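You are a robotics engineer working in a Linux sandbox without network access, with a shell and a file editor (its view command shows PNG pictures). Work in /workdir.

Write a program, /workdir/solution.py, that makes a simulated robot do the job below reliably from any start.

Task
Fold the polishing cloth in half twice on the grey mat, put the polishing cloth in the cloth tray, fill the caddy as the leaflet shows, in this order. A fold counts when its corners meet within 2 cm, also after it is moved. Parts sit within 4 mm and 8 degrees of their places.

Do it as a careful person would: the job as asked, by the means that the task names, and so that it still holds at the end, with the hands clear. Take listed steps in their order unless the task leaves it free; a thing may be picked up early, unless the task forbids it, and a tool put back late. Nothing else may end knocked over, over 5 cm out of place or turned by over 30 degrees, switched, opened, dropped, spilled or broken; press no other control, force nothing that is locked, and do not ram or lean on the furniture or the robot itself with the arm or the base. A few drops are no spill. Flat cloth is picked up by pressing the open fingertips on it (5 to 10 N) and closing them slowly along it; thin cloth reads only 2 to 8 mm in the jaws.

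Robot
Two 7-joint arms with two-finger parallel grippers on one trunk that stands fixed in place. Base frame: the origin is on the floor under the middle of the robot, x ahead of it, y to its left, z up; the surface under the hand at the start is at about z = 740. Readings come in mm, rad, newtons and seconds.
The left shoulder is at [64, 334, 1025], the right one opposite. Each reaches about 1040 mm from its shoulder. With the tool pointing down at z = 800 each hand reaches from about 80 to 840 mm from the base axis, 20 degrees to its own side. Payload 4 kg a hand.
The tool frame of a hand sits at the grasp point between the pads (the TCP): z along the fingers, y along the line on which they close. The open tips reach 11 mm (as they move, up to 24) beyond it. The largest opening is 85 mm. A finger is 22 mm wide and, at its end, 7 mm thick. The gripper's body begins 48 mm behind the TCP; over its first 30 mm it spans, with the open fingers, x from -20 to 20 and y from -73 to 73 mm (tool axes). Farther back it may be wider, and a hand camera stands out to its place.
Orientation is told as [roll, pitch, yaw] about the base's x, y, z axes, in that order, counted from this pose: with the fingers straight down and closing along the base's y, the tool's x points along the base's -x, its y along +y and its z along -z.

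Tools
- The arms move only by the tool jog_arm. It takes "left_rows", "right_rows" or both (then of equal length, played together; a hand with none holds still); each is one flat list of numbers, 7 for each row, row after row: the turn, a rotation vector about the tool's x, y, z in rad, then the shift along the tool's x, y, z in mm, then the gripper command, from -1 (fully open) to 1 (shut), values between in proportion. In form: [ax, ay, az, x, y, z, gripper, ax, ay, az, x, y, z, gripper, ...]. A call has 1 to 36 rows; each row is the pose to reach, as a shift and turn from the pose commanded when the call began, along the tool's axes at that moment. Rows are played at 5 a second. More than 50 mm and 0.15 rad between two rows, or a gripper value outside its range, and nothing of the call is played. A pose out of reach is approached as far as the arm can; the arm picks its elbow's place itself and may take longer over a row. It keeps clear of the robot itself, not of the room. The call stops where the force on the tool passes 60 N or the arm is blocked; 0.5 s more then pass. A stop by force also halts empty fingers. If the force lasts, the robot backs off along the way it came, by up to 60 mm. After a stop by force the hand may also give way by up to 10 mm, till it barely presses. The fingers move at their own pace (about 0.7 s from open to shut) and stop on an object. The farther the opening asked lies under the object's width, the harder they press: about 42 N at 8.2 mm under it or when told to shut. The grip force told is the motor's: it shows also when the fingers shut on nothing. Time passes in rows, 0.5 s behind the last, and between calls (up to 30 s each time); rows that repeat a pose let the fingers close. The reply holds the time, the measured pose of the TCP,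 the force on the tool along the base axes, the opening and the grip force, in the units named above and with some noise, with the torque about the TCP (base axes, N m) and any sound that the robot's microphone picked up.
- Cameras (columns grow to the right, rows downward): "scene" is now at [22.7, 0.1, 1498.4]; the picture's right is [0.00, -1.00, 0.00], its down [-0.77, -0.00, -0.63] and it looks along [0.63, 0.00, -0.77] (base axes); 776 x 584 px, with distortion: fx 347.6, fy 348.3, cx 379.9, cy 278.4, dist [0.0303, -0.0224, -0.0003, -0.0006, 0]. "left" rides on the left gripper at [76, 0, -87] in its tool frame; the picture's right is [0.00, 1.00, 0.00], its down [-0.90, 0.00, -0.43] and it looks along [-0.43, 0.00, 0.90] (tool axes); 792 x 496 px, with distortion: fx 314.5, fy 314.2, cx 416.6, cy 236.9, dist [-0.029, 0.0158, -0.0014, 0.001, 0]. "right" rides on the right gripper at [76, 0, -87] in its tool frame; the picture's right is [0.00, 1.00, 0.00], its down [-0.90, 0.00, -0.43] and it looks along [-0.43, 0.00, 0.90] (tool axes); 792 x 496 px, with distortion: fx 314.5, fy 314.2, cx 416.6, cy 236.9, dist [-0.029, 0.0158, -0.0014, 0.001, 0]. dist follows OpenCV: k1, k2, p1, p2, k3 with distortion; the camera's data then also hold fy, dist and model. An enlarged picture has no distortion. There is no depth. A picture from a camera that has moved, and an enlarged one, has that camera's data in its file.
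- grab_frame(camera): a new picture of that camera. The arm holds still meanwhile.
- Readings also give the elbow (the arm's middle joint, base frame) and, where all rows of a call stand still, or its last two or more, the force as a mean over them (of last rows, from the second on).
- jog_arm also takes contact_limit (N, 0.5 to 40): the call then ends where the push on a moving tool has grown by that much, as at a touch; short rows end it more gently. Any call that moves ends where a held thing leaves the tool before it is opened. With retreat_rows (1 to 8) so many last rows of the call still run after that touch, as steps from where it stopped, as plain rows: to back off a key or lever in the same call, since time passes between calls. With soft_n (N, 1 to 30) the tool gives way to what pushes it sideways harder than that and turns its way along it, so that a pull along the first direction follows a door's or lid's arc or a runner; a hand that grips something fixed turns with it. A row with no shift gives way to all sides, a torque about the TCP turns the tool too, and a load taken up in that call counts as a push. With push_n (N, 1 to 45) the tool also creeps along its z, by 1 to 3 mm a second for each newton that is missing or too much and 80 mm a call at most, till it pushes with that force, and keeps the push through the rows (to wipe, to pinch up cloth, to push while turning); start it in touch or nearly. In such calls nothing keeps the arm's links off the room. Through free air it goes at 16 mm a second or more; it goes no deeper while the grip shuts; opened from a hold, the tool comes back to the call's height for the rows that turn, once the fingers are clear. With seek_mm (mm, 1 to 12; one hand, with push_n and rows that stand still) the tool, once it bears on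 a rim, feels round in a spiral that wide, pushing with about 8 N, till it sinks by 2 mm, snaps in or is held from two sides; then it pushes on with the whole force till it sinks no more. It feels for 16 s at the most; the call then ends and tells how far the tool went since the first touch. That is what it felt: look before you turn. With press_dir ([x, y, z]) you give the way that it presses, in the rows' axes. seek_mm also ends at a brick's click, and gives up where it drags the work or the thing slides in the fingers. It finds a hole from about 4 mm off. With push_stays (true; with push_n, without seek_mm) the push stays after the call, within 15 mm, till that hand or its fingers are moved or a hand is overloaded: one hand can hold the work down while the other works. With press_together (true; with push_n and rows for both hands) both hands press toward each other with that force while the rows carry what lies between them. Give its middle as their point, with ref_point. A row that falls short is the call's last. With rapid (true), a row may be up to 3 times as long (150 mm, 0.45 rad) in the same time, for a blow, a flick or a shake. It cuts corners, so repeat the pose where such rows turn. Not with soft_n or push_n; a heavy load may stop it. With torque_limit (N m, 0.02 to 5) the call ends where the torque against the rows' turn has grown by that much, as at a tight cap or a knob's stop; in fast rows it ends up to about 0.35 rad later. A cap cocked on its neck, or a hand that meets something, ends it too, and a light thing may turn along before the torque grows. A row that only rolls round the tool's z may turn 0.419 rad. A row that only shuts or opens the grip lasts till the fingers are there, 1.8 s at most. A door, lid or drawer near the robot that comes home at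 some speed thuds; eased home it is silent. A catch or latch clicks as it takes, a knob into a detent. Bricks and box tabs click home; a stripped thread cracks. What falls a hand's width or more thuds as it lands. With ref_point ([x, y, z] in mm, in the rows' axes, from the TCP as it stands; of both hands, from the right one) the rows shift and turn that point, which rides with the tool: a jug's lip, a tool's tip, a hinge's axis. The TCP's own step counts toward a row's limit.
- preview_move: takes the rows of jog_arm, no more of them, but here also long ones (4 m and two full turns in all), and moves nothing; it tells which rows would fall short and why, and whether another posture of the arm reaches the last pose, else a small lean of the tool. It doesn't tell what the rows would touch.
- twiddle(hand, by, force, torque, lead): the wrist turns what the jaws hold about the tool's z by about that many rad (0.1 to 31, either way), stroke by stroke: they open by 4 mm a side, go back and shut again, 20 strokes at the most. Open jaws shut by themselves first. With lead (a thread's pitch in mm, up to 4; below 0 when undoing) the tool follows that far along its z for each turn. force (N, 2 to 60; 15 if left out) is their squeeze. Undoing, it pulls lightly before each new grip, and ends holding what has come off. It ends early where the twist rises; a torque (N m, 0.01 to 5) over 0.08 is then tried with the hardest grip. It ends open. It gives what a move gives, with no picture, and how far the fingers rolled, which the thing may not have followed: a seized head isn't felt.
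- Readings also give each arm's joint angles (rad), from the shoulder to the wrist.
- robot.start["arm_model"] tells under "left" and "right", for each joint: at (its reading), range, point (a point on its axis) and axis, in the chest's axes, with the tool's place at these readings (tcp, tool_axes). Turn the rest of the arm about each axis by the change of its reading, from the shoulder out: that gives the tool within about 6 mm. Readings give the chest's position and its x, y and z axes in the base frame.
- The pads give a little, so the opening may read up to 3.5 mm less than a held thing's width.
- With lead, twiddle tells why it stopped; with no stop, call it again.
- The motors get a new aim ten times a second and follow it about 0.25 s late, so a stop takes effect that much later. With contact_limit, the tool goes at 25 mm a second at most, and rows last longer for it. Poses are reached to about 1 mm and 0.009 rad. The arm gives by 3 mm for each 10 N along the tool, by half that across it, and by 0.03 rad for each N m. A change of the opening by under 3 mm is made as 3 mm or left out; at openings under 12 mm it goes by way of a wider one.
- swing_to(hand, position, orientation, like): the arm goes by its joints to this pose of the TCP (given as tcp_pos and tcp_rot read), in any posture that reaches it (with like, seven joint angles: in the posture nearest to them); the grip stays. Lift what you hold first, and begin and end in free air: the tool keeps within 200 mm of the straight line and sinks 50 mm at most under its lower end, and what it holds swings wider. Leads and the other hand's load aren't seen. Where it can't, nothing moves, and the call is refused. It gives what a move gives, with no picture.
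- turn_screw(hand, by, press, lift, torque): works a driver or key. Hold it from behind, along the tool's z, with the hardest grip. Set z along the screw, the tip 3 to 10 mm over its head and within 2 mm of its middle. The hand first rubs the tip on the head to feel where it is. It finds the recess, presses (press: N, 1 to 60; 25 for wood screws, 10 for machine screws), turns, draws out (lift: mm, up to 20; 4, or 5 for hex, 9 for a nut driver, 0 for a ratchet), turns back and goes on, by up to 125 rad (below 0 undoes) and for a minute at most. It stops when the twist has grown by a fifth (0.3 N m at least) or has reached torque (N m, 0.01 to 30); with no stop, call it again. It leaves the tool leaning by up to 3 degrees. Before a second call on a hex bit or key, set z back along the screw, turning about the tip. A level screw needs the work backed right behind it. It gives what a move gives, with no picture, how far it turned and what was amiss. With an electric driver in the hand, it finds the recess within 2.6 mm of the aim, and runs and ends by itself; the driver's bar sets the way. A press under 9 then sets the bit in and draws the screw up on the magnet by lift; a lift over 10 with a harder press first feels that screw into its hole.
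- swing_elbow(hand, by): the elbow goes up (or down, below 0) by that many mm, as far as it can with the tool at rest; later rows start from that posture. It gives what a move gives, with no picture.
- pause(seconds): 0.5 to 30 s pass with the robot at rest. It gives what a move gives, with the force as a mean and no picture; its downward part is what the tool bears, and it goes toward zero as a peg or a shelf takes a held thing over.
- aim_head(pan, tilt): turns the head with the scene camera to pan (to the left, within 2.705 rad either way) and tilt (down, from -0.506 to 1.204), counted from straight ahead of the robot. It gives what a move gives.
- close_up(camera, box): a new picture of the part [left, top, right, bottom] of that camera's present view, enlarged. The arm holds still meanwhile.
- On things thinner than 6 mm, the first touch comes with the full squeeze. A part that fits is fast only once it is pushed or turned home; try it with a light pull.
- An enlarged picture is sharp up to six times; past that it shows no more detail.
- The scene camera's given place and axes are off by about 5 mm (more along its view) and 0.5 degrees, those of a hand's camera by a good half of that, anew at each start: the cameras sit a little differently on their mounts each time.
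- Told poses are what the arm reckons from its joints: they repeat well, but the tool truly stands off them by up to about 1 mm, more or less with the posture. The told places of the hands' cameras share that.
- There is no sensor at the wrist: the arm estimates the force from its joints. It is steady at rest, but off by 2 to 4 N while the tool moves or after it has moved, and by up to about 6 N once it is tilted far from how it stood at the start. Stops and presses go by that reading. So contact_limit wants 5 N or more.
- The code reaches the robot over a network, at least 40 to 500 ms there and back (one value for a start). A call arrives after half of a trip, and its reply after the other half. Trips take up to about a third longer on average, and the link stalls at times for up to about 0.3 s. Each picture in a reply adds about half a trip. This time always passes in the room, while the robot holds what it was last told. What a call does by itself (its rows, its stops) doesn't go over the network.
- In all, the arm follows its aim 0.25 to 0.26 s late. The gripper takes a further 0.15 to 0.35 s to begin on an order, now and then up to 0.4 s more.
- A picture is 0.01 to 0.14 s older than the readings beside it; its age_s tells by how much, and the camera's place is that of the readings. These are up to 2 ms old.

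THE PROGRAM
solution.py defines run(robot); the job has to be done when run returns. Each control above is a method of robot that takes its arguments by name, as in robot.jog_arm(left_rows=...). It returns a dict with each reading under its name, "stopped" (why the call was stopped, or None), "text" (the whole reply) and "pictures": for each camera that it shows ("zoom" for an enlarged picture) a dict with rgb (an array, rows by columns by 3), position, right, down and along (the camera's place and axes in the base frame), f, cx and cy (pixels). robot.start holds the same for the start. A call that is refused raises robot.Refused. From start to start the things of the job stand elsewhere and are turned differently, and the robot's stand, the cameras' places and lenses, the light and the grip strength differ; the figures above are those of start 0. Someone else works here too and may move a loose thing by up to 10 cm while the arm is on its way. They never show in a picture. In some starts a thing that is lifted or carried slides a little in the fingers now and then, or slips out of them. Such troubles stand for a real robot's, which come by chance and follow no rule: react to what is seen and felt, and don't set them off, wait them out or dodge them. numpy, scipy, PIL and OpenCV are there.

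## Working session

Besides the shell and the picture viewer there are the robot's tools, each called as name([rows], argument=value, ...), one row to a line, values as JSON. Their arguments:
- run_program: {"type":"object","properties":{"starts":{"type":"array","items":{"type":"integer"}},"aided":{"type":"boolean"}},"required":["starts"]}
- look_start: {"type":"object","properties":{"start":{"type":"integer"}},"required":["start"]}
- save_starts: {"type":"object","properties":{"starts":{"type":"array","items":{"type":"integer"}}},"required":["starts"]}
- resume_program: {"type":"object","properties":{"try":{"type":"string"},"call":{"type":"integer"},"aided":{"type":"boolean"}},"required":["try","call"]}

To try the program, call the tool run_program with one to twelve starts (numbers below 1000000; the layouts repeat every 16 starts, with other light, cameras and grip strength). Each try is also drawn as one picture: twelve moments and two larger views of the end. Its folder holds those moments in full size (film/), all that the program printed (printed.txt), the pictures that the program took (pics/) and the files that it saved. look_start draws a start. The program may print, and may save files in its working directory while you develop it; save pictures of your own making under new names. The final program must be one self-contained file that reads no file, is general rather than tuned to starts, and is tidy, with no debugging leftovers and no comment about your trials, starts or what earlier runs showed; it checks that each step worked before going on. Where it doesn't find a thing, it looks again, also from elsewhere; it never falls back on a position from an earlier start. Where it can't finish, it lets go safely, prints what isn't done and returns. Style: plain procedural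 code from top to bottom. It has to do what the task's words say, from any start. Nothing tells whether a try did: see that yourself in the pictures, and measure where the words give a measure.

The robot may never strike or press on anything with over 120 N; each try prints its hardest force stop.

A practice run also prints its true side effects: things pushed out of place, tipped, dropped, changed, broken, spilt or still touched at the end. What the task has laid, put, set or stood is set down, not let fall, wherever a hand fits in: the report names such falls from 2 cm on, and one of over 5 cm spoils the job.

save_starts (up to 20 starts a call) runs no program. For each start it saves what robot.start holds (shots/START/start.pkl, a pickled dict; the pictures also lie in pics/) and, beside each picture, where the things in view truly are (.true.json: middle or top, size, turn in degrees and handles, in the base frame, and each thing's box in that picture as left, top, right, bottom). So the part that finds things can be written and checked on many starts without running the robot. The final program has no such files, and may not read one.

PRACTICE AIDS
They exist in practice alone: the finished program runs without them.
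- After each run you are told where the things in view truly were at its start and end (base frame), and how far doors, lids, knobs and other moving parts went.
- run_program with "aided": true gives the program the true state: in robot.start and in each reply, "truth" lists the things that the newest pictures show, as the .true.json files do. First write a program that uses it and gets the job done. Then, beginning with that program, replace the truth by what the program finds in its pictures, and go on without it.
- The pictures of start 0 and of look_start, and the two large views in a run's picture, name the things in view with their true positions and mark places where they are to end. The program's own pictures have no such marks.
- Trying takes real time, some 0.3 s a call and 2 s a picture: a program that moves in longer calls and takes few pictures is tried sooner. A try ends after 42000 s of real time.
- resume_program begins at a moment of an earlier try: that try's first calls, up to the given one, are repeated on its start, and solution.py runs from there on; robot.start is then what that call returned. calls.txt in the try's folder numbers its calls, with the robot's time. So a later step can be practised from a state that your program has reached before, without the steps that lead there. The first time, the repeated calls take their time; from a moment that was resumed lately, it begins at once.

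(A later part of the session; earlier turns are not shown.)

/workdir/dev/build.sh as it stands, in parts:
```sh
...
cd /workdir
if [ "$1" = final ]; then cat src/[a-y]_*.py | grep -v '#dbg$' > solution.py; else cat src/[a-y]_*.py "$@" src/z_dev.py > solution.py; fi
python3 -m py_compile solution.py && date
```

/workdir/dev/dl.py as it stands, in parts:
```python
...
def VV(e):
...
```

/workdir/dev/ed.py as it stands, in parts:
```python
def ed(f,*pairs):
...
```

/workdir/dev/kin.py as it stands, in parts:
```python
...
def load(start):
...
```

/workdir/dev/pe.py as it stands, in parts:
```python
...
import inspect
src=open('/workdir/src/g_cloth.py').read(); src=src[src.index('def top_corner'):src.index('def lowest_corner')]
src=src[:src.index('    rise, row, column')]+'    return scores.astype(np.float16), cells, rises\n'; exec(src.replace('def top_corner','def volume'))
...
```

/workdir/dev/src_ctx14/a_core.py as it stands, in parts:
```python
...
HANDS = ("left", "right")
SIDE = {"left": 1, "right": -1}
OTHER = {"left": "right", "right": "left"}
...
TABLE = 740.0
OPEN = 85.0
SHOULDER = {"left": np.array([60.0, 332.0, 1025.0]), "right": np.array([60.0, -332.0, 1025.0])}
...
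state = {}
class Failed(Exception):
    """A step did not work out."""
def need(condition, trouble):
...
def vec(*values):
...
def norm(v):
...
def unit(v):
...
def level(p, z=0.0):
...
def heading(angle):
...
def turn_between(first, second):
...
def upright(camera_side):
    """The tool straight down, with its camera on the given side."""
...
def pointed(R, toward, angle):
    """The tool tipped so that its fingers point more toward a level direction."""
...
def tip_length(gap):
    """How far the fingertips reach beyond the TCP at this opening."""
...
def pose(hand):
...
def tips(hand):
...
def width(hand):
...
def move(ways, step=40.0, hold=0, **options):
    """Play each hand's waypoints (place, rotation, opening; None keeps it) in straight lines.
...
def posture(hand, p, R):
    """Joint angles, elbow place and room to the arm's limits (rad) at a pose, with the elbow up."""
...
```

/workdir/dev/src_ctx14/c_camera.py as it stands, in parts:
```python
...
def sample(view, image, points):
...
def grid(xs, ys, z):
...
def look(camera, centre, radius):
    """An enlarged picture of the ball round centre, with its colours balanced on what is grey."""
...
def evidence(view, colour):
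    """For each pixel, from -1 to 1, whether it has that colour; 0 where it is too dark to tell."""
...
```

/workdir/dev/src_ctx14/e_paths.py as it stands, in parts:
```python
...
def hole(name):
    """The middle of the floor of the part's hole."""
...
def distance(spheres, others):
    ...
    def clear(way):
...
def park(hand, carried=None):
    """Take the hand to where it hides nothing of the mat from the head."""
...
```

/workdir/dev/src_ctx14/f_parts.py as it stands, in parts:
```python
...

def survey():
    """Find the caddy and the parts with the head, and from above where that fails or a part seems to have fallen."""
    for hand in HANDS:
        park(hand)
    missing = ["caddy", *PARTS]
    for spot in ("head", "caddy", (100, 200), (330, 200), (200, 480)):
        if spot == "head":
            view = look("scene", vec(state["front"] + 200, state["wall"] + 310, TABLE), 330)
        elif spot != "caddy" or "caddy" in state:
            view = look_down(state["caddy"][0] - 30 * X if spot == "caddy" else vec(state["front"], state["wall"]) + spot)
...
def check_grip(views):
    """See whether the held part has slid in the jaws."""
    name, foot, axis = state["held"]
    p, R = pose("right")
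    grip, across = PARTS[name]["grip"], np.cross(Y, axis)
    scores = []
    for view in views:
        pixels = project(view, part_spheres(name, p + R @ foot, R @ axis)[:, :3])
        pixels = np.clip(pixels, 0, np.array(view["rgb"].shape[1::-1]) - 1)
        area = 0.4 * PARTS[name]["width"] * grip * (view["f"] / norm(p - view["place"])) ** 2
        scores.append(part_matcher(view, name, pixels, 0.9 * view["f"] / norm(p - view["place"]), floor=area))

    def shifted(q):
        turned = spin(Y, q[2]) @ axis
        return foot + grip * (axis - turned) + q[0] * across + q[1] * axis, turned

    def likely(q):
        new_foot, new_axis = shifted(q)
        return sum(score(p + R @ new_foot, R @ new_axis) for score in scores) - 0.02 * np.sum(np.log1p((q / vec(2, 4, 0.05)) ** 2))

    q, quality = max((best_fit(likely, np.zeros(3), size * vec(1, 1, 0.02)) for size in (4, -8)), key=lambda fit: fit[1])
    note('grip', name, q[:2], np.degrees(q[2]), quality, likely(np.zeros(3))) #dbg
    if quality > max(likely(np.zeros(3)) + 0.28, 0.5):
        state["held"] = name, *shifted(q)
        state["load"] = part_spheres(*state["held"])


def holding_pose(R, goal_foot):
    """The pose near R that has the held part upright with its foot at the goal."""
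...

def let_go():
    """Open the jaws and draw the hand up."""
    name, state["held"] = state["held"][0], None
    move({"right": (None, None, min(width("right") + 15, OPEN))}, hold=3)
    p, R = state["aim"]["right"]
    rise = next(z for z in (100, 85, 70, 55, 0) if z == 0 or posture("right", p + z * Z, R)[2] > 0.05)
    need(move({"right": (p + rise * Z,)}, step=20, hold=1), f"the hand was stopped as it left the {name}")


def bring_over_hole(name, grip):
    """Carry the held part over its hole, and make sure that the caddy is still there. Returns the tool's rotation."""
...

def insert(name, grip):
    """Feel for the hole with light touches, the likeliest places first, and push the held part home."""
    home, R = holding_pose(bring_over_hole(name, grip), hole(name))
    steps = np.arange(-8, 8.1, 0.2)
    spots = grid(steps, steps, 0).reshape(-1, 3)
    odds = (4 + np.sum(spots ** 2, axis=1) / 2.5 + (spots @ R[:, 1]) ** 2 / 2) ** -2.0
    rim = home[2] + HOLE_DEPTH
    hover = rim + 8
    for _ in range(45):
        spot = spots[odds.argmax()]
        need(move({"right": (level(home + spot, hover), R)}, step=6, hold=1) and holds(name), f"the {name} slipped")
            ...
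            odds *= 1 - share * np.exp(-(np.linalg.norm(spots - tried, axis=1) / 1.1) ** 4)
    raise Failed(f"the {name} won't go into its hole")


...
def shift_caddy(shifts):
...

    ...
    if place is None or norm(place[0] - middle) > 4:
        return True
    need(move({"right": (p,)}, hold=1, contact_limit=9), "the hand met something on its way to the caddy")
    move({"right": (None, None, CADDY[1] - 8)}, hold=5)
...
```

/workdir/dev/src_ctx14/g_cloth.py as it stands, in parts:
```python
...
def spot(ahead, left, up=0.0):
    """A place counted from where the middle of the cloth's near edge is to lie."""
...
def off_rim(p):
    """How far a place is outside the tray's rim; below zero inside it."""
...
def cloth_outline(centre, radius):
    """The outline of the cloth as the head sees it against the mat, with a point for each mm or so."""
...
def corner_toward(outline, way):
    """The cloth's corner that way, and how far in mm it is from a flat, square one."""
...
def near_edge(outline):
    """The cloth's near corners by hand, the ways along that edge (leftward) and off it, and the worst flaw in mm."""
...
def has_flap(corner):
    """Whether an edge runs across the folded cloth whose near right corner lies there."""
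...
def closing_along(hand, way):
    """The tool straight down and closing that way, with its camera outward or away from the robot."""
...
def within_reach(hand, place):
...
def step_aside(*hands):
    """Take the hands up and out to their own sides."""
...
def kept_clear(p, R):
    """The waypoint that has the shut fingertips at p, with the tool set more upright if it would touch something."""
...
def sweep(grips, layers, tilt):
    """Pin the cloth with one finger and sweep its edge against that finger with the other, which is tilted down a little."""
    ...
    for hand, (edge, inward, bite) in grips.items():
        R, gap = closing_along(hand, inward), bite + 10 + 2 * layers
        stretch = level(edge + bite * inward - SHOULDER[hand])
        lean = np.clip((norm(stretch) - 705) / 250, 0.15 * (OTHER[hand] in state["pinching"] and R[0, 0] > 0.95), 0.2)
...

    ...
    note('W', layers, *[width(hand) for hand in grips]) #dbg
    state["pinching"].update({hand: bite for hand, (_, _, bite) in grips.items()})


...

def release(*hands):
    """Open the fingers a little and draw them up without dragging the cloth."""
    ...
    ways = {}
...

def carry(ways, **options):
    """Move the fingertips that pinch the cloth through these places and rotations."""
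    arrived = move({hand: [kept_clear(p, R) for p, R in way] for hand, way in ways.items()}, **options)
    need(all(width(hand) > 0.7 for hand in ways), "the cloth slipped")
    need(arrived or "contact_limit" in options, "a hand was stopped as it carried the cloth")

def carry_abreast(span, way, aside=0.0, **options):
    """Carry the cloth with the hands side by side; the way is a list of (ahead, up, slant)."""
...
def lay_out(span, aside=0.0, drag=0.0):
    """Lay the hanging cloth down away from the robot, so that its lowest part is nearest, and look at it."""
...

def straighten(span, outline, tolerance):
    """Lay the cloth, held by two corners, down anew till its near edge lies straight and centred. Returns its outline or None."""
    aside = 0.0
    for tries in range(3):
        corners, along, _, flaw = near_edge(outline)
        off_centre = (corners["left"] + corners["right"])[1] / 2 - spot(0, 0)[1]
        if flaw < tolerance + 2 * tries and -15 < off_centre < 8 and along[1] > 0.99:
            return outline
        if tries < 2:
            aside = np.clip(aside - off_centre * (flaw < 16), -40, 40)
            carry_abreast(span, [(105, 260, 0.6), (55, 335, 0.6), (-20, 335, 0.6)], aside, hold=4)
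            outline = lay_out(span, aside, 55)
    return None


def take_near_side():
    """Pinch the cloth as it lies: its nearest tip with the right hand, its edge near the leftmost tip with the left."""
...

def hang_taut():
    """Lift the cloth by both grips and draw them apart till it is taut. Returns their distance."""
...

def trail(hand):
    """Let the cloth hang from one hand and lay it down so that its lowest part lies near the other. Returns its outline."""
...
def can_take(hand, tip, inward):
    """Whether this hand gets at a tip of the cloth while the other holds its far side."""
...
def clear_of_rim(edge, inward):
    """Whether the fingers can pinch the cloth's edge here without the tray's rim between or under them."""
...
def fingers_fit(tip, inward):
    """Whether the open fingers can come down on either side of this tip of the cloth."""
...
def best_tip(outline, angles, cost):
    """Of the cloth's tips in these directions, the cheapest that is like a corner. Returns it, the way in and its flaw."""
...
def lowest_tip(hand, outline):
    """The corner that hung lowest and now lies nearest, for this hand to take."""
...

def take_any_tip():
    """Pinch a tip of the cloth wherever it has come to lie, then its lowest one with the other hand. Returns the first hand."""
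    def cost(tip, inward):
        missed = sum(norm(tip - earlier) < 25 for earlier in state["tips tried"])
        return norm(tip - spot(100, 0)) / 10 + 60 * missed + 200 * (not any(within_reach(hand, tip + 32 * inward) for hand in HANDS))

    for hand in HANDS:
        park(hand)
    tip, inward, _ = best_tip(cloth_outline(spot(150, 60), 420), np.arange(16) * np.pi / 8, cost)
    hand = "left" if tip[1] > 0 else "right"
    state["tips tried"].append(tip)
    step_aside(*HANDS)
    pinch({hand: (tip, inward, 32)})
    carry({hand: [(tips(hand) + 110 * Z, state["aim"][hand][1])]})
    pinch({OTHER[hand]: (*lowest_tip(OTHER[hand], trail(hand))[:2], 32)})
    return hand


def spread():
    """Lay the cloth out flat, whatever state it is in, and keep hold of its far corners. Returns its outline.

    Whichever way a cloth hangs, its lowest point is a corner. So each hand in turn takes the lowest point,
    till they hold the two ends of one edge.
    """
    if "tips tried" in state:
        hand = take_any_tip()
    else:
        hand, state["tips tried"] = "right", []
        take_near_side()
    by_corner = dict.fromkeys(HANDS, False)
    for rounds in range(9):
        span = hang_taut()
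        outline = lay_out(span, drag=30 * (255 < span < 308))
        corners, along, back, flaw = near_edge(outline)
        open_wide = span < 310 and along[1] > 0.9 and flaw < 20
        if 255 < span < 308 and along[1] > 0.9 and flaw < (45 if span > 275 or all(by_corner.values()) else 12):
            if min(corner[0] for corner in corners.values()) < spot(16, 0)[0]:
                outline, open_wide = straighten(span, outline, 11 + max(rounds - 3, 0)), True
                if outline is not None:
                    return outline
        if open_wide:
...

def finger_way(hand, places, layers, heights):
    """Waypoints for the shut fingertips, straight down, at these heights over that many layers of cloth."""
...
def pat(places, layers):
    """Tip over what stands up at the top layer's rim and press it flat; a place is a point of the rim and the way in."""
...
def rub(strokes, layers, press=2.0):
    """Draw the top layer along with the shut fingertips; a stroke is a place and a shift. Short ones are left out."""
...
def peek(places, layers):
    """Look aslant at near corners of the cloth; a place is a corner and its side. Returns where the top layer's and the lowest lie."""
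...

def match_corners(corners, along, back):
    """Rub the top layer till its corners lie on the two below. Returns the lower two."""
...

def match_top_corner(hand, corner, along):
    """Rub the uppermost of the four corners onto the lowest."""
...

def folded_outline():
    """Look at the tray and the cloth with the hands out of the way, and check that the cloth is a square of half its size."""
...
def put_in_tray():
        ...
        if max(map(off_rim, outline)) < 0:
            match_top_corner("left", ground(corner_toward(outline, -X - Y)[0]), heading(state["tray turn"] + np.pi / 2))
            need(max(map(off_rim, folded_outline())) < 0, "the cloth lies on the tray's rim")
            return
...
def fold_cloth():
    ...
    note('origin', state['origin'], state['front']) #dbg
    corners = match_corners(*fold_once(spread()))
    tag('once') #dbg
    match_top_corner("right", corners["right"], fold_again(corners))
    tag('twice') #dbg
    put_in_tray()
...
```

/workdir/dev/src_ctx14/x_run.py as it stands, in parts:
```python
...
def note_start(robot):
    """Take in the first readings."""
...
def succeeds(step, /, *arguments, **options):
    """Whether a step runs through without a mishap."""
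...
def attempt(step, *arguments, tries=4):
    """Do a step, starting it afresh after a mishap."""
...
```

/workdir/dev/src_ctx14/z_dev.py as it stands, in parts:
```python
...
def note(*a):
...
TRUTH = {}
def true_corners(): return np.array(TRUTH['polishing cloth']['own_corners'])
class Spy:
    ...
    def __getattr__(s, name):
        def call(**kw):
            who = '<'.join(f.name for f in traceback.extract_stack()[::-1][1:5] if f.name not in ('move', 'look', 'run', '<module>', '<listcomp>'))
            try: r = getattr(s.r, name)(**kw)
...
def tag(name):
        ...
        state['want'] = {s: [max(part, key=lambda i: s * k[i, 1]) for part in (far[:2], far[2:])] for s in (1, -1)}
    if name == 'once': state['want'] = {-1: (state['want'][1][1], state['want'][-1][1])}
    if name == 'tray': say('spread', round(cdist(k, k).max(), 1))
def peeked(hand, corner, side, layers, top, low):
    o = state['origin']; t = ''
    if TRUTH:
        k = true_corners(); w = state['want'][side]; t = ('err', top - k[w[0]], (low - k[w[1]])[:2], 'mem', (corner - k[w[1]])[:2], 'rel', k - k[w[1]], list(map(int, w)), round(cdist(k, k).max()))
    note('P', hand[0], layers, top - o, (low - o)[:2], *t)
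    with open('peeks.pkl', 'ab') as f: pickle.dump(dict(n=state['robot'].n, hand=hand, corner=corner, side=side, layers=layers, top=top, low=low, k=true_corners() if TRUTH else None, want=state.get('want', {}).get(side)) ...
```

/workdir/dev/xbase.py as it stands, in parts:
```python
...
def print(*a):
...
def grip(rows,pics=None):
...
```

```bash
cd /workdir; cat dev/ed.py; cat > /tmp/e.py <<'EOF'
exec(open('/workdir/dev/ed.py').read())
s=open('/workdir/src/g_cloth.py').read()
def between(a,b,new):
    global s
    i=s.index(a); j=s.index(b,i); s=s[:i]+new+s[j:]
def rep(a,b):
    global s
    assert s.count(a)==1,(a,s.count(a)); s=s.replace(a,b)
rep('''> 20:
            survey()''','''> 35:
            survey()''')
rep('''        R, gap = closing_along(hand, inward), bite + 10 + 2 * layers
''','''        spare = next((spare for spare in (10 + 2 * layers, 9) if abs(off_rim(edge - spare * inward)) > 13), 6)
        R, gap = closing_along(hand, inward), bite + spare
''')
between('''    state["pinching"].update({hand: bite for hand, (_, _, bite) in grips.items()})''','def release(','''

def pinch(grips, layers=1, least=1.35, most=OPEN):
    """Take hold of the cloth; a grip is a point of its edge, the way into it and how far in to pin it.

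    A hand that gets too little tries again farther in; one that gets a wad, which lets layers slip, bites less.
    """
    need(layers > 1 or all(clear_of_rim(edge, inward) for edge, inward, _ in grips.values()), "the cloth lies against the tray")
    for more, least, most in ((0, least, most), (0.015, least, most), (0.03, 0.9, OPEN)):
        sweep(grips, layers, more + (0.012 if layers == 1 else 0.07))
        state["pinching"].update({hand: bite for hand, (_, _, bite) in grips.items() if least <= width(hand) <= most})
        grips = {hand: (edge, inward, bite + (6 / layers if width(hand) < least else -3))
                 for hand, (edge, inward, bite) in grips.items() if hand not in state["pinching"]}
        if not grips:
            return
        move({hand: [(state["aim"][hand][0] + 3 * Z, None, 24), (state["aim"][hand][0] + 20 * Z,)] for hand in grips}, step=10)
    raise Failed("the fingers can't get hold of the cloth")


def pinch_tips(found, bite=32):
    """Pinch tips of the cloth (place, way in, flaw), and note which hands have got a clean corner."""
    pinch({hand: (tip, inward, bite) for hand, (tip, inward, _) in found.items()})
    state["by corner"].update({hand: flaw < 14 and width(hand) < 3.6 for hand, (_, _, flaw) in found.items()})


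''')
rep('''    need(all(width(hand) > 0.7 for hand in ways), "the cloth slipped")
''','''    state["pinching"] = {hand: bite for hand, bite in state["pinching"].items() if width(hand) > 0.7}
    need(all(hand in state["pinching"] for hand in ways), "the cloth slipped")
''')
between('def straighten(','def take_near_side(','''def straighten(span, outline, tolerance):
    """Lay the cloth, held by two corners, down anew till its near edge lies straight and centred. Returns its outline and whether it does."""
    aside = 0.0
    for tries in range(3):
        corners, along, _, flaw = near_edge(outline)
        off_centre = (corners["left"] + corners["right"])[1] / 2 - spot(0, 0)[1]
        if flaw < tolerance + 2 * tries and -15 < off_centre < 8 and along[1] > 0.99:
            return outline, True
        if tries < 2:
            aside = np.clip(aside - off_centre * (flaw < 16), -40, 40)
            carry_abreast(span, [(105, 260, 0.6), (55, 335, 0.6), (-20, 335, 0.6)], aside, hold=4)
            outline = lay_out(span, aside, 55)
    return outline, False


''')
between('def hang_taut(','def trail(','''def hang(taut):
    """Lift the cloth by both grips and, if asked, draw them apart till it is taut. Returns their distance."""
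    span = min(norm(tips("left") - tips("right")), 380)
    carry_abreast(span, [(110, 150, 0.3), (90, 340, 0.6), (-20, 365, 0.6)], hold=1 if taut else 4)
    if taut:
        carry_abreast(min(span + 120, 410), [(-20, 365, 0.6)], step=2.2, contact_limit=5)
        note('taut', span, norm(tips("left") - tips("right")), state['now']['left_wrist_force'], state['now']['right_wrist_force']) #dbg
        span = norm(tips("left") - tips("right")) - 5
        carry_abreast(span, [(-20, 365, 0.6)], hold=4)
    return span


''')
between('def take_any_tip(','def finger_way(','''def take_any_tip():
    """Pinch a tip of the cloth wherever it has come to lie, and lift it."""
    def cost(tip, inward):
        missed = sum(norm(tip - earlier) < 25 for earlier in state["tips tried"])
        return norm(tip - spot(100, 0)) / 10 + 60 * missed + 200 * (not any(within_reach(hand, tip + 32 * inward) for hand in HANDS))

    for hand in HANDS:
        park(hand)
    tip, inward, flaw = best_tip(cloth_outline(spot(150, 60), 420), np.arange(16) * np.pi / 8, cost)
    hand = "left" if tip[1] > 0 else "right"
    state["tips tried"].append(tip)
    step_aside(*HANDS)
    pinch_tips({hand: (tip, inward, flaw)})
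    carry({hand: [(tips(hand) + 110 * Z, state["aim"][hand][1])]})


def take_with_both_hands():
    """Give each free hand a grip on the cloth. Returns whether the grips will bear a pull."""
    if "tips tried" not in state:
        state["tips tried"], state["by corner"] = [], dict.fromkeys(HANDS, False)
        take_near_side()
        return False
    if not state["pinching"]:
        take_any_tip()
    for hand in HANDS:
        if hand not in state["pinching"]:
            pinch_tips({hand: lowest_tip(hand, trail(OTHER[hand]))})
    return True


def near_tips(outline):
    """For each hand, the near corner on its side, the way into the cloth there and the corner's flaw."""
    corners, along, back, _ = near_edge(outline)
    return {hand: (corners[hand], unit(back - SIDE[hand] * along), corner_toward(outline, SIDE[hand] * Y - X)[1]) for hand in HANDS}


def take_near_corners(span):
    """Lay the open cloth down and take it anew by its near corners."""
    carry_abreast(span, [(235, 36, 0.2)])
    release(*HANDS)
    step_aside(*HANDS)
    pinch_tips(near_tips(cloth_outline(spot(110, 0), 230)))


def take_lowest_tip(span, outline):
    """Let go with the hand that has held longer and, if it gets there, pinch the cloth's lowest tip with it."""
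    hand = next(iter(state["pinching"]))
    if state["by corner"][hand] and not can_take(hand, *lowest_tip(hand, outline)[:2]):
        hand = OTHER[hand]
    if span <= 330:
        carry_abreast(span, [(240, 48, 0.6)])
    release(hand)
    tip, inward, flaw = lowest_tip(hand, outline)
    note('tip', hand, tip - state['origin'], inward, flaw) #dbg
    if can_take(hand, tip, inward):
        pinch_tips({hand: (tip, inward, flaw)}, 39 if span > 310 else 32)


def open_out(tolerance):
    """Hang the cloth from both hands and lay it out. Returns its outline if it lies flat; if not, takes a better grip."""
    span = hang(take_with_both_hands())
    by_edge = 255 < span < 308
    outline = lay_out(span, drag=30 * by_edge)
    corners, along, _, flaw = near_edge(outline)
    open_wide = span < 310 and along[1] > 0.9 and flaw < 20
    if by_edge and along[1] > 0.9 and flaw < (45 if span > 275 or all(state["by corner"].values()) else 12):
        if min(corner[0] for corner in corners.values()) < spot(16, 0)[0]:
            outline, flat = straighten(span, outline, tolerance)
            if flat:
                return outline
            open_wide = True
    if open_wide and all(fingers_fit(tip, inward) for tip, inward, _ in near_tips(outline).values()):
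        take_near_corners(span)
    else:
        take_lowest_tip(span, outline)
    return None


def spread():
    """Lay the cloth out flat, whatever state it is in, and keep hold of its far corners. Returns its outline.

    Whichever way a cloth hangs, its lowest point is a corner. So each hand in turn takes the lowest point,
    till they hold the two ends of one edge. A hand that loses its grip takes a new one in the next round.
    """
    for rounds in range(10):
        try:
            if (outline := open_out(11 + max(rounds - 3, 0))) is not None:
                return outline
        except Failed as trouble:
            note('LOST', trouble, list(state['pinching'])) #dbg
            need(len(state["pinching"]) < 2, str(trouble))
    raise Failed("the cloth won't lie flat")


def edge_axes(corners):
    """The ways along the near edge (leftward) and off it."""
    along = unit(corners["left"] - corners["right"])
    return along, np.cross(along, Z)


def fold_once(outline):
    """Bring the far corners, which the hands hold, back onto the near ones, and return these.

    The lower half turns a little as the fold rolls over it, so the aim is taken again just before the end.
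    """
    def ways(steps):
        along, back = edge_axes(corners)
        middle = (corners["left"] + corners["right"]) / 2 - 2 * along
        return {hand: [(middle + (insets[hand] + ahead) * back + SIDE[hand] * (span / 2 + 5 * share) * along + up * Z,
                        Rotation.from_rotvec(turns[hand] * share).as_matrix() @ firsts[hand]) for ahead, up, share in steps] for hand in HANDS}

    corners, along, back, _ = near_edge(outline)
    tag('flat') #dbg
    span = np.clip(norm(tips("left") - tips("right")), 262, 285)
    insets = {hand: np.interp(state["pinching"][hand], (32, 40), (17, 30)) for hand in HANDS}
    firsts = {hand: state["aim"][hand][1] for hand in HANDS}
    turns = {hand: turn_between(firsts[hand], pointed(closing_along(hand, back - SIDE[hand] * along), 0.1 * back - SIDE[hand] * along, 0.25))
             for hand in HANDS}
    if not succeeds(carry, ways(((217, 78, 0), (167, 105, 0.1), (117, 110, 0.3), (62, 80, 0.6), (36, 52, 0.78))), step=30, hold=1):
        need(all(tips(hand)[0] < corners[hand][0] + 120 for hand in HANDS), "the cloth slipped")
    outline = cloth_outline(spot(60, 0), 200)
    for hand in HANDS:
        moved = outline[np.argmax(outline @ (SIDE[hand] * along - back))]
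        note('moved', hand, moved - corners[hand], state['pinching'].get(hand)) #dbg
        if norm(moved - corners[hand]) < 35:
            corners[hand] = moved
    move({hand: [kept_clear(p, R) for p, R in way] for hand, way in ways(((14, 33, 0.9), (0, 10, 1))).items()}, step=20, hold=1)
    release(*HANDS)
    return corners


''')
between('def match_corners(','def match_top_corner(','''def match_corners(corners):
    """Rub the top layer till its corners lie on the two below. Returns the lower two, and how far to the right the top layer lies."""
    along, back = edge_axes(corners)
    inward = {hand: unit(back - SIDE[hand] * along) for hand in HANDS}
    pat({hand: (corners[hand], inward[hand]) for hand in HANDS}, 2)
    for tries in range(6):
        seen = peek({hand: (corners[hand], SIDE[hand]) for hand in HANDS}, 2)
        tops, corners = ({hand: seen[hand][layer] for hand in HANDS} for layer in (0, 1))
        errors = {hand: corners[hand] + 3 * inward[hand] - 4 * along - tops[hand] for hand in HANDS}
        note('errors', *errors.values()) #dbg
        need(max(map(norm, errors.values())) < 60, "the first fold is far out")
        left, right = (errors[hand] @ along for hand in HANDS)
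        aside, stretch = (left + right) / 2, max(left - right - 8, 0) / 2
        if max(abs(aside), stretch, *(abs(error @ back) for error in errors.values())) < 4.5 + 1.5 * tries:
            return corners, aside + 4
        behind = {hand: max(errors[hand] @ back, 0) * back for hand in HANDS}
        outward = {hand: 1.2 * max(SIDE[hand] * aside + stretch, 0) * SIDE[hand] * along + min(errors[hand] @ back, 0) * back for hand in HANDS}
        rub({hand: (tops[hand] + 110 * back - 22 * SIDE[hand] * along, 1.3 * behind[hand]) for hand in HANDS}, 2)
        rub({hand: (tops[hand] + behind[hand] + 36 * inward[hand], outward[hand]) for hand in HANDS}, 2)
    raise Failed("the corners of the first fold won't meet")


def left_behind():
    """Whether the lower layer still lies on the mat where the right hand has lifted the cloth's end."""
    view = look("right", tips("right"), 95)
    cells = level(tips("right"), TABLE + 1) + grid(np.arange(-35, -5), np.arange(26, 38), 0)
    note('behind', np.mean(sample(view, evidence(view, "yellow"), cells) > 0), true_corners() - tips('right') if TRUTH else 0) #dbg
    return np.mean(sample(view, evidence(view, "yellow"), cells) > 0) > 0.5


def fold_again(corners, beyond, bite):
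    """Take the left end of the doubled cloth with both hands and turn it over onto the right end, like a page, or that far beyond.

    Returns whether the hands had both layers; if not, they have put the end back.
    """
    along, back = edge_axes(corners)
    step_aside(*HANDS)
    outline = cloth_outline(spot(80, 0), 200)

    def rim(end, ahead):
        points = outline[np.abs((outline - corners[end]) @ back - ahead) < 6]
        need(len(points), "the cloth is not where it was")
        return corners[end] + ahead * back + SIDE[end] * np.max(SIDE[end] * (points - corners[end]) @ along) * along

    depth = np.max(((outline - corners["left"]) @ back)[(corners["left"] - outline) @ along < 60], initial=0) - 7
    note('depth', depth, beyond) #dbg
    need(130 < depth < 180, "the first fold is not in half")
    pinch({"left": (rim("left", depth - 14), -along, 40)}, layers=2)
    carry({"left": [(tips("left") + 14 * Z, pointed(pointed(upright(back), -back, 0.2), -along, 0.9))]})
    pinch({"right": (rim("left", 64), -along, bite)}, layers=2, least=3, most=8.5)
    starts = {hand: (tips(hand), state["aim"][hand][1]) for hand in HANDS}
    ends = {"left": rim("right", depth - 16) + (state["pinching"]["left"] + 4 - beyond) * along + 2 * Z,
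            "right": corners["right"] + 60 * back + ((corners["left"] - tips("right")) @ along + 11 - beyond) * along}
    short = (norm(level(ends["left"] - SHOULDER["left"])) - 690) / 290
    lasts = {"left": pointed(pointed(upright(back), back, np.clip(short / 2, -0.1, 0.2)), -along, max(short + 0.1, 0.64)),
             "right": pointed(pointed(upright(back), back, np.clip(short / 2, 0, 0.15)), along, 0.36)}

    def ways(steps):
        return {hand: [(level(p, TABLE) + share * (ends[hand] - level(p, TABLE)) + up * Z,
                        Rotation.from_rotvec(turn_between(R, lasts[hand]) * share).as_matrix() @ R) for share, up in steps]
                for hand, (p, R) in starts.items()}

    carry(ways([(0.1, 38)]), step=30, hold=1)
    if left_behind():
        carry(ways([(0.02, 16), (0, 9)]), step=12)
        release("right")
        step_aside("right")
        release("left")
        return False
    carry(ways(((0.3, 74), (0.5, 90), (0.7, 76), (0.88, 45), (1, 17))), step=30, hold=1)
    move({hand: (state["aim"][hand][0] + 3 * Z, None, 26) for hand in HANDS}, hold=1)
    state["pinching"].clear()
    wiped = {hand: state["aim"][hand][0] - 46 * along - 6 * Z for hand in HANDS}
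    move({"left": [(wiped["left"],), (wiped["left"] + vec(0, 40, 60),)], "right": [(wiped["right"],), (wiped["right"] + 60 * Z,)]}, step=15)
    step_aside(*HANDS)
    need(not has_flap(corners["right"]), "a layer of the cloth flipped over")
    for ahead in (64, 14):
        pat({"right": (corners["right"] + ahead * back, along)}, 4)
    return True


''')
between('def match_top_corner(','def folded_outline(','''def match_top_corner(hand, corner, along, beyond):
    """Rub the uppermost of the four corners onto the lowest, or that far beyond it."""
    back = np.cross(along, Z)
    diagonal = unit(along + back)
    for tries in range(6):
        top, lowest = peek({hand: (corner, -1)}, 4)[hand]
        if tries == 0 and off_rim(corner) < 0:
            corner = lowest
        error = corner + 2 * back - beyond * along - top
        note('error', error) #dbg
        need(norm(error) < 60, "the second fold is far out")
        if norm(error) < 5 + 1.5 * tries:
            return
        inward, press = max(error @ along, 0) * along + max(error @ back, 0) * back, 2 + 0.6 * tries
        rub({hand: (top + 100 * unit(inward) + 25 * diagonal, 1.2 * inward)}, 4, press)
        if error @ along < -10 and tries % 2:
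            rub({hand: (top + 125 * back + 22 * along, (error @ along) * along)}, 4, press)
        else:
            rub({hand: (top + inward + 30 * diagonal, 1.1 * (error - inward))}, 4, press)
        pat({hand: (corner, diagonal)}, 4)
    raise Failed("the corners of the second fold won't meet")


''')
rep('''heading(state["tray turn"] + np.pi / 2))
            need(''','''heading(state["tray turn"] + np.pi / 2), -2)
            need(''')
between('''    corners = match_corners(*fold_once(spread()))''','''    tag('twice')''','''    corners = fold_once(spread())
    for bite in (41, 44, 47):
        corners, aside = match_corners(corners)
        tag('once') #dbg
        beyond = np.clip(1.5 * aside - 3, -3, 8)
        if fold_again(corners, beyond, bite):
            break
    else:
        raise Failed("the fingers can't get hold of both layers")
    match_top_corner("right", corners["right"], edge_axes(corners)[0], beyond)
''')
open('/workdir/src/g_cloth.py','w').write(s)

s=open('/workdir/src/f_parts.py').read()
rep('max(likely(np.zeros(3)) + 0.28, 0.5)','max(likely(np.zeros(3)) + 0.25, 0.3)')
rep('''def insert(name, grip):
    """Feel for the hole with light touches, the likeliest places first, and push the held part home."""
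    home, R = holding_pose(bring_over_hole(name, grip), hole(name))
''','''def feel_for_hole(name, home, R, touches):
    """Feel for the hole with light touches, the likeliest places first, and push the held part home. Returns whether it is in."""
''')
rep('for _ in range(45):','for _ in range(touches):')
rep('''            let_go()
            state["seated"].add(name)
            return
''','''            return True
''')
rep('''    raise Failed(f"the {name} won't go into its hole")
''','''    move({"right": (level(pose("right")[0], rim + 20),)}, step=10)
    return False


def insert(name, grip):
    """Put the held part into its hole, looking at the two again when the hole isn't found."""
    for touches in (9, 18, 36):
        if feel_for_hole(name, *holding_pose(bring_over_hole(name, grip), hole(name)), touches):
            let_go()
            state["seated"].add(name)
            return
    raise Failed(f"the {name} won't go into its hole")
''')
open('/workdir/src/f_parts.py','w').write(s)
EOF
python3 /tmp/e.py; dev/build.sh; python3 dev/undef.py; cat src/e_paths.py
```

```text
def ed(f,*pairs):
    p='/workdir/src/'+f; s=open(p).read()
    for a,b in zip(pairs[::2],pairs[1::2]):
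        if isinstance(a,tuple):
            i=s.index(a[0]); j=s.index(a[1],i) if a[1] else len(s); s=s[:i]+b+s[j:]
        else:
            assert a in s, (f,a); s=s.replace(a,b)
    open(p,'w').write(s)
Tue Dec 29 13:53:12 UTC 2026
unused {'sys', 'variant', 'LOG', 'run', 'snap'}
longest 241 lines 1951


# ---------------------------------------------------------------- keeping clear

def hand_spheres(gap):
    """The hand and wrist as balls (x, y, z, radius) in the tool's frame; the fingertips come first."""
    reach, half = tip_length(gap), gap / 2
    pairs = [(5, half + 3.5, reach - 6, 6), (-5, half + 3.5, reach - 6, 6), (0, half + 5, reach - 22, 12),
             (0, half + 14, reach - 45, 16), (0, 31 + half / 2, -62, 21), (0, 14, -68, 20), (58, 28, -168, 30)]
    single = [(0, 0, -118, 40), (0, 0, -160, 46), (0, 0, -205, 46), (0, 0, -255, 48), (80, 0, -98, 30), (55, 0, -130, 26)]
    return np.array([(x, side * y, z, r) for x, y, z, r in pairs for side in (1, -1)] + single)


def part_spheres(name, foot, axis):
    heights, radii = np.array([ring for _, profile in PARTS[name]["shape"] for ring in profile]).T
    along = np.linspace(8, heights[-1] - 6, 9)
    return np.column_stack([foot + along[:, None] * axis, np.interp(along, heights, radii) + 1])


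def caddy_spheres(middle, angle):
    points = np.array([(x, y, -14) for x in np.linspace(-88, 88, 11) for y in (-15, 0, 15)])
    return np.column_stack([middle + points @ spin(Z, angle).T, np.full(len(points), 16)])


def hole(name):
    """The middle of the floor of the part's hole."""
    middle, angle = state["caddy"]
    return middle + PARTS[name]["hole"][0] * heading(angle) - HOLE_DEPTH * Z


def obstacles(*without):
    """The leaflet, the caddy and the parts as balls."""
    left, right = state["leaflet"]
    back = np.cross(unit(left - right), Z)
    spheres = [[(*(left + (right - left) * k + (17 + 0.5 * z) * back + z * Z), 18)
                for k in np.linspace(0.035, 0.965, 14) for z in range(15, 260, 30)]]
    if "caddy" not in without:
        spheres.append(caddy_spheres(*state["caddy"]))
    spheres += [part_spheres(name, *place) for name, place in state["parts"].items() if name not in without]
    spheres += [part_spheres(name, hole(name), Z) for name in state["seated"] if name not in without]
    return np.vstack(spheres)


def distance(spheres, others):
    return float(np.min(cdist(spheres[:, :3], others[:, :3]) - spheres[:, 3:] - others[:, 3]))


def elbow_room(hand, p, R):
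    """How far the elbow keeps from the wall, toward which it drifts when the wrist is nearly straight."""
    angles, elbow, _ = posture(hand, p, R)
    return elbow[1] - state["wall"] - 58 - 200 * max(0.62 - angles[5], 0)


def clearance(hand, p, R, gap, others, load=None, spare=0.08):
    """How far the arm and its load keep from the room; far below zero where it can't reach."""
    _, elbow, room = posture(hand, p, R)
    if room < spare:
        return -100 + 100 * room
    own = hand_spheres(gap) if load is None else np.vstack([hand_spheres(gap), load])
    own[:, :3] = p + own[:, :3] @ R.T
    arm = np.column_stack([np.linspace(p - WRIST_TO_TCP * R[:, 2], elbow, 4), np.full(4, 58)])
    above = np.min(own[6:20, 2] - own[6:20, 3]) - TABLE
    own = np.vstack([own, arm])
    return min(distance(own, others), np.min(own[:, 1] - own[:, 3]) - state["wall"], above, elbow_room(hand, p, R))


def open_air(hand, p, R, height):
    """A place for the hand, near p, that is high and well away from the wall and the leaflet."""
    wrist_side = max(WRIST_TO_TCP * R[1, 2] - 70, 0)
    spot = vec(min(p[0], state["front"] + 300), max(p[1], state["wall"] + 200 + wrist_side), height)
    shifts = sorted((vec(x, y, 0) for x in range(-400, 401, 25) for y in (0, 50, 100)), key=norm)
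    return next((spot + shift for shift in shifts if posture(hand, spot + shift, R)[2] > 0.2), spot)


def go(hand, p, R, gap, others, load):
    """Go to a pose by the lowest way that is clear."""
    p0, R0 = state["aim"][hand]
    turn, spare = turn_between(R0, R), 0.08 if posture(hand, p0, R0)[2] > 0.08 else -1

    def clear(way):
        poses = [(a + (b - a) * k, Rotation.from_rotvec(turn * (s + (t - s) * k)).as_matrix() @ R0)
                 for (a, s), (b, t) in zip([(p0, 0)] + way, way) for k in np.linspace(0, 1, 2 + int(norm(b - a) / 25))]
        return min(clearance(hand, *at, gap, others, load, spare) for at in poses)

    wanted = min(15, *(clearance(hand, *at, gap, others, load, spare) for at in ((p0, R0), (p, R)))) - 2
    ways = [[(level(p0, max(p0[2], z)), 0), (level(p, max(p[2], z)), 1)] for z in (0, max(p0[2], p[2]), 900, 940, 980)]
    for z in (900, 990):
        first, last = open_air(hand, p0, R0, max(p0[2], z)), open_air(hand, p, R, max(p[2], z))
        ways += [[(last, 1)], [(first, 0), (last, 1)], [(level(p0, first[2]), 0), (first, 0), (last, 1), (level(p, last[2]), 1)]]
    best = (-np.inf, None)
    for way in ways:
        best = max(best, (clear(way + [(p, 1)]), way), key=lambda option: option[0])
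        if best[0] > wanted:
            break
    note('go', p, best[0], wanted, [w[0] for w in best[1]]) #dbg
    need(best[0] > min(wanted, 0) - 5, f"there is no clear way for the {hand} hand")
    way = [(a, Rotation.from_rotvec(turn * s).as_matrix() @ R0, gap) for a, s in best[1] if min(norm(a - p0), norm(a - p)) > 1]
    need(move({hand: way + [(p, R, gap)]}, step=45 if load is None else 30, hold=1), f"the {hand} hand was stopped on its way")


def travel(hand, p, R, gap, carried=None):
    """Go to a pose round whatever is in the way; large turns are made high up, by the joints."""
    others, load = obstacles(carried), state["load"] if carried else None
    p0, R0 = state["aim"][hand]
    wound = abs(posture(hand, p, R)[0][6] - joints(hand)[6]) > 2.2
    if elbow_strayed(hand) > 70 or wound or norm(turn_between(R0, R)) > 0.75:
        height = 1010 if carried else 970
        if p0[2] < height - 5 or p0[1] < state["wall"] + 160:
            go(hand, open_air(hand, p0, R0, height), R0, state["gap"][hand], others, load)
        try:
            swing(hand, open_air(hand, p, R, max(height, p[2])), R)
        except state["robot"].Refused:
            swing(hand, vec(430, SIDE[hand] * 250, 1030), upright(X))
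            swing(hand, open_air(hand, p, R, max(height, p[2])), R)
    go(hand, p, R, gap, others, load)


def park(hand, carried=None):
    """Take the hand to where it hides nothing of the mat from the head."""
    p = vec(215, -320, 1000) if hand == "right" else vec(300, 420, 1000)
    if norm(state["aim"][hand][0] - p) > 10:
        travel(hand, p, upright(X), state["gap"][hand], carried)
```

```bash
cd /workdir; cat > /tmp/e.py <<'EOF'
exec(open('/workdir/dev/ed.py').read())
ed('g_cloth.py','carry(ways([(0.02, 16), (0, 9)]), step=12)','carry(ways([(0, 14)]), step=12)')
ed('z_dev.py',"""    if name == 'once': state['want'] = {-1: (state['want'][1][1], state['want'][-1][1])}
""","",
"""    o = state['origin']; t = ''
""","""    o = state['origin']; t = ''; w = None
""",
"w = state['want'][side]; t =","w = state['want'][side] if layers == 2 else (state['want'][1][1], state['want'][-1][1]); t =",
"want=state.get('want', {}).get(side))","want=w)",
"""            who = '<'.join(""","""            if time.time() - s.t0 > globals().get('LIMIT', 1e9): raise TimeoutError
            who = '<'.join(""")
EOF
python3 /tmp/e.py; cat > dev/k1.py <<'EOF'

LIMIT = 70 * 60
def experiment(robot):
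    note_start(robot); attempt(get_ready, tries=3)
    for k in range(2):
        if succeeds(fold_cloth) or robot.n > 130: break
        succeeds(free_hands)
    print(state.get('trouble'))
EOF
dev/build.sh dev/k1.py; python3 dev/undef.py
cat > /tmp/t.py <<'EOF'
exec(open('/workdir/dev/dl.py').read())
import pickle
# dry run of the changed motions on a fake robot
L=load('039',1360)
class Fake:
    class Refused(Exception): pass
def fake_move(ways,step=40,hold=0,**o):
    ways={h:w if isinstance(w,list) else [w] for h,w in ways.items()}
    for h,w in ways.items():
        for g in w:
            g=(*g,None,None); p,R,gap=(o_ if n is None else n for o_,n in zip((*state['aim'][h],state['gap'][h]),g)); state['aim'][h]=(p,R); state['gap'][h]=gap
        print('  ',h,np.round(p+tip_length(gap)*R[:,2]-state['origin']),gap,round(posture(h,p,R)[2],2))
    return True
move=fake_move; pose=lambda h:state['aim'][h]; width=lambda h:3.5 if state['gap'][h]==0 else state['gap'][h]
TRUTH={}; tag=lambda n:None; state['robot']=Fake
def setup(rx,k=0):
    e=[e for e in L if e['who'].startswith(rx) and 'pic' in e][k]; state.update(pickle.loads(e['state'])); state['now']=[g for g in L if g['n']<e['n'] and 'left_tcp_pos' in g['r']][-1]['r']
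    globals()['look']=lambda *a: VV(e)
setup('cloth_outline<lay_out',-1); c=fold_once(cloth_outline(0,0)); print(c)
setup('cloth_outline<fold_again'); has_flap=lambda c:False
for lb in (True,False):
    left_behind=lambda: lb
    print(fold_again(c,3,41))
EOF
python3 /tmp/t.py 2>&1 | tail -75
```

```text
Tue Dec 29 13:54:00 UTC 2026
unused {'LIMIT', 'variant', 'run', 'LOG', 'snap', 'sys', 'experiment'}
longest 260 lines 1959
truth 0
edge [-34.   144.82   0.  ] [   3.   -163.18    0.  ] [3.64 2.52 2.39]
   left [ 25. 141.  52.] 0.0 0.3
   right [  55. -150.   52.] 0.0 0.44
truth 0
moved left [-0.  0.  0.] 35
moved right [-0.  0.  0.] 32
   left [-11. 138.  10.] 0.0 0.16
   right [  19. -156.   10.] 0.0 0.32
   left [-11. 138.  13.] 24 0.17
   right [  19. -156.   13.] 24 0.33
   left [-12. 143.  84.] 36 0.35
   right [  19. -161.   84.] 36 0.5
{'left': array([419.0256013 , 121.19311647, 740.        ]), 'right': array([ 456.0256013 , -186.80688353,  740.        ])}
   left [ 20. 300. 167.] 30 0.74
   right [  20. -300.  167.] 30 0.73
truth 0
depth 157.66 3
   left [111. 142.  26.] 54 0.58
   left [111. 142.  -0.] 54 0.52
F -1.9
   left [114. 115.  -2.] 0.0 0.56
W 2 3.5
   left [114. 115.  12.] 0.0 0.92
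   right [ 31. 138.  27.] 55 0.7
   right [ 31. 138.   1.] 55 0.65
F -0.2
   right [ 35. 111.  -1.] 0.0 0.6
W 2 3.5
   left [117.  91.  38.] 0.0 0.87
   right [37. 89. 38.] 0.0 0.6
   left [114. 115.  14.] 0.0 0.92
   right [ 35. 111.  14.] 0.0 0.63
   right [ 35. 111.  17.] 24 0.63
   right [ 31. 112.  88.] 36 0.78
   right [  20. -300.  167.] 30 0.73
   left [114. 115.  17.] 24 0.92
   left [117. 131.  88.] 36 0.84
False
   left [ 20. 300. 167.] 30 0.74
   right [  20. -300.  167.] 30 0.73
truth 0
depth 157.66 3
   left [111. 142.  26.] 54 0.58
   left [111. 142.  -0.] 54 0.52
F -1.9
   left [114. 115.  -2.] 0.0 0.56
W 2 3.5
   left [114. 115.  12.] 0.0 0.92
   right [ 31. 138.  27.] 55 0.7
   right [ 31. 138.   1.] 55 0.65
F -0.2
   right [ 35. 111.  -1.] 0.0 0.6
W 2 3.5
   left [117.  91.  38.] 0.0 0.87
   right [37. 89. 38.] 0.0 0.6
   left [ 141. -121.   19.] 0.0 0.36
   right [  57. -106.   17.] 0.0 0.4
   left [ 141. -121.   22.] 26 0.36
   right [  57. -106.   20.] 26 0.41
   left [ 146. -127.   76.] 26 0.43
   right [  62. -152.   74.] 26 0.56
   left [ 20. 300. 167.] 30 0.74
   right [  20. -300.  167.] 30 0.73
   right [  62. -114.   33.] 0.0 0.54
   right [  66. -148.    4.] 0.0 0.46
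F -0.2
   right [  66. -148.   58.] 0.0 0.59
   right [  12. -120.   33.] 0.0 0.44
   right [  16. -154.    4.] 0.0 0.35
F -0.2
   right [  16. -154.   58.] 0.0 0.49
True
```

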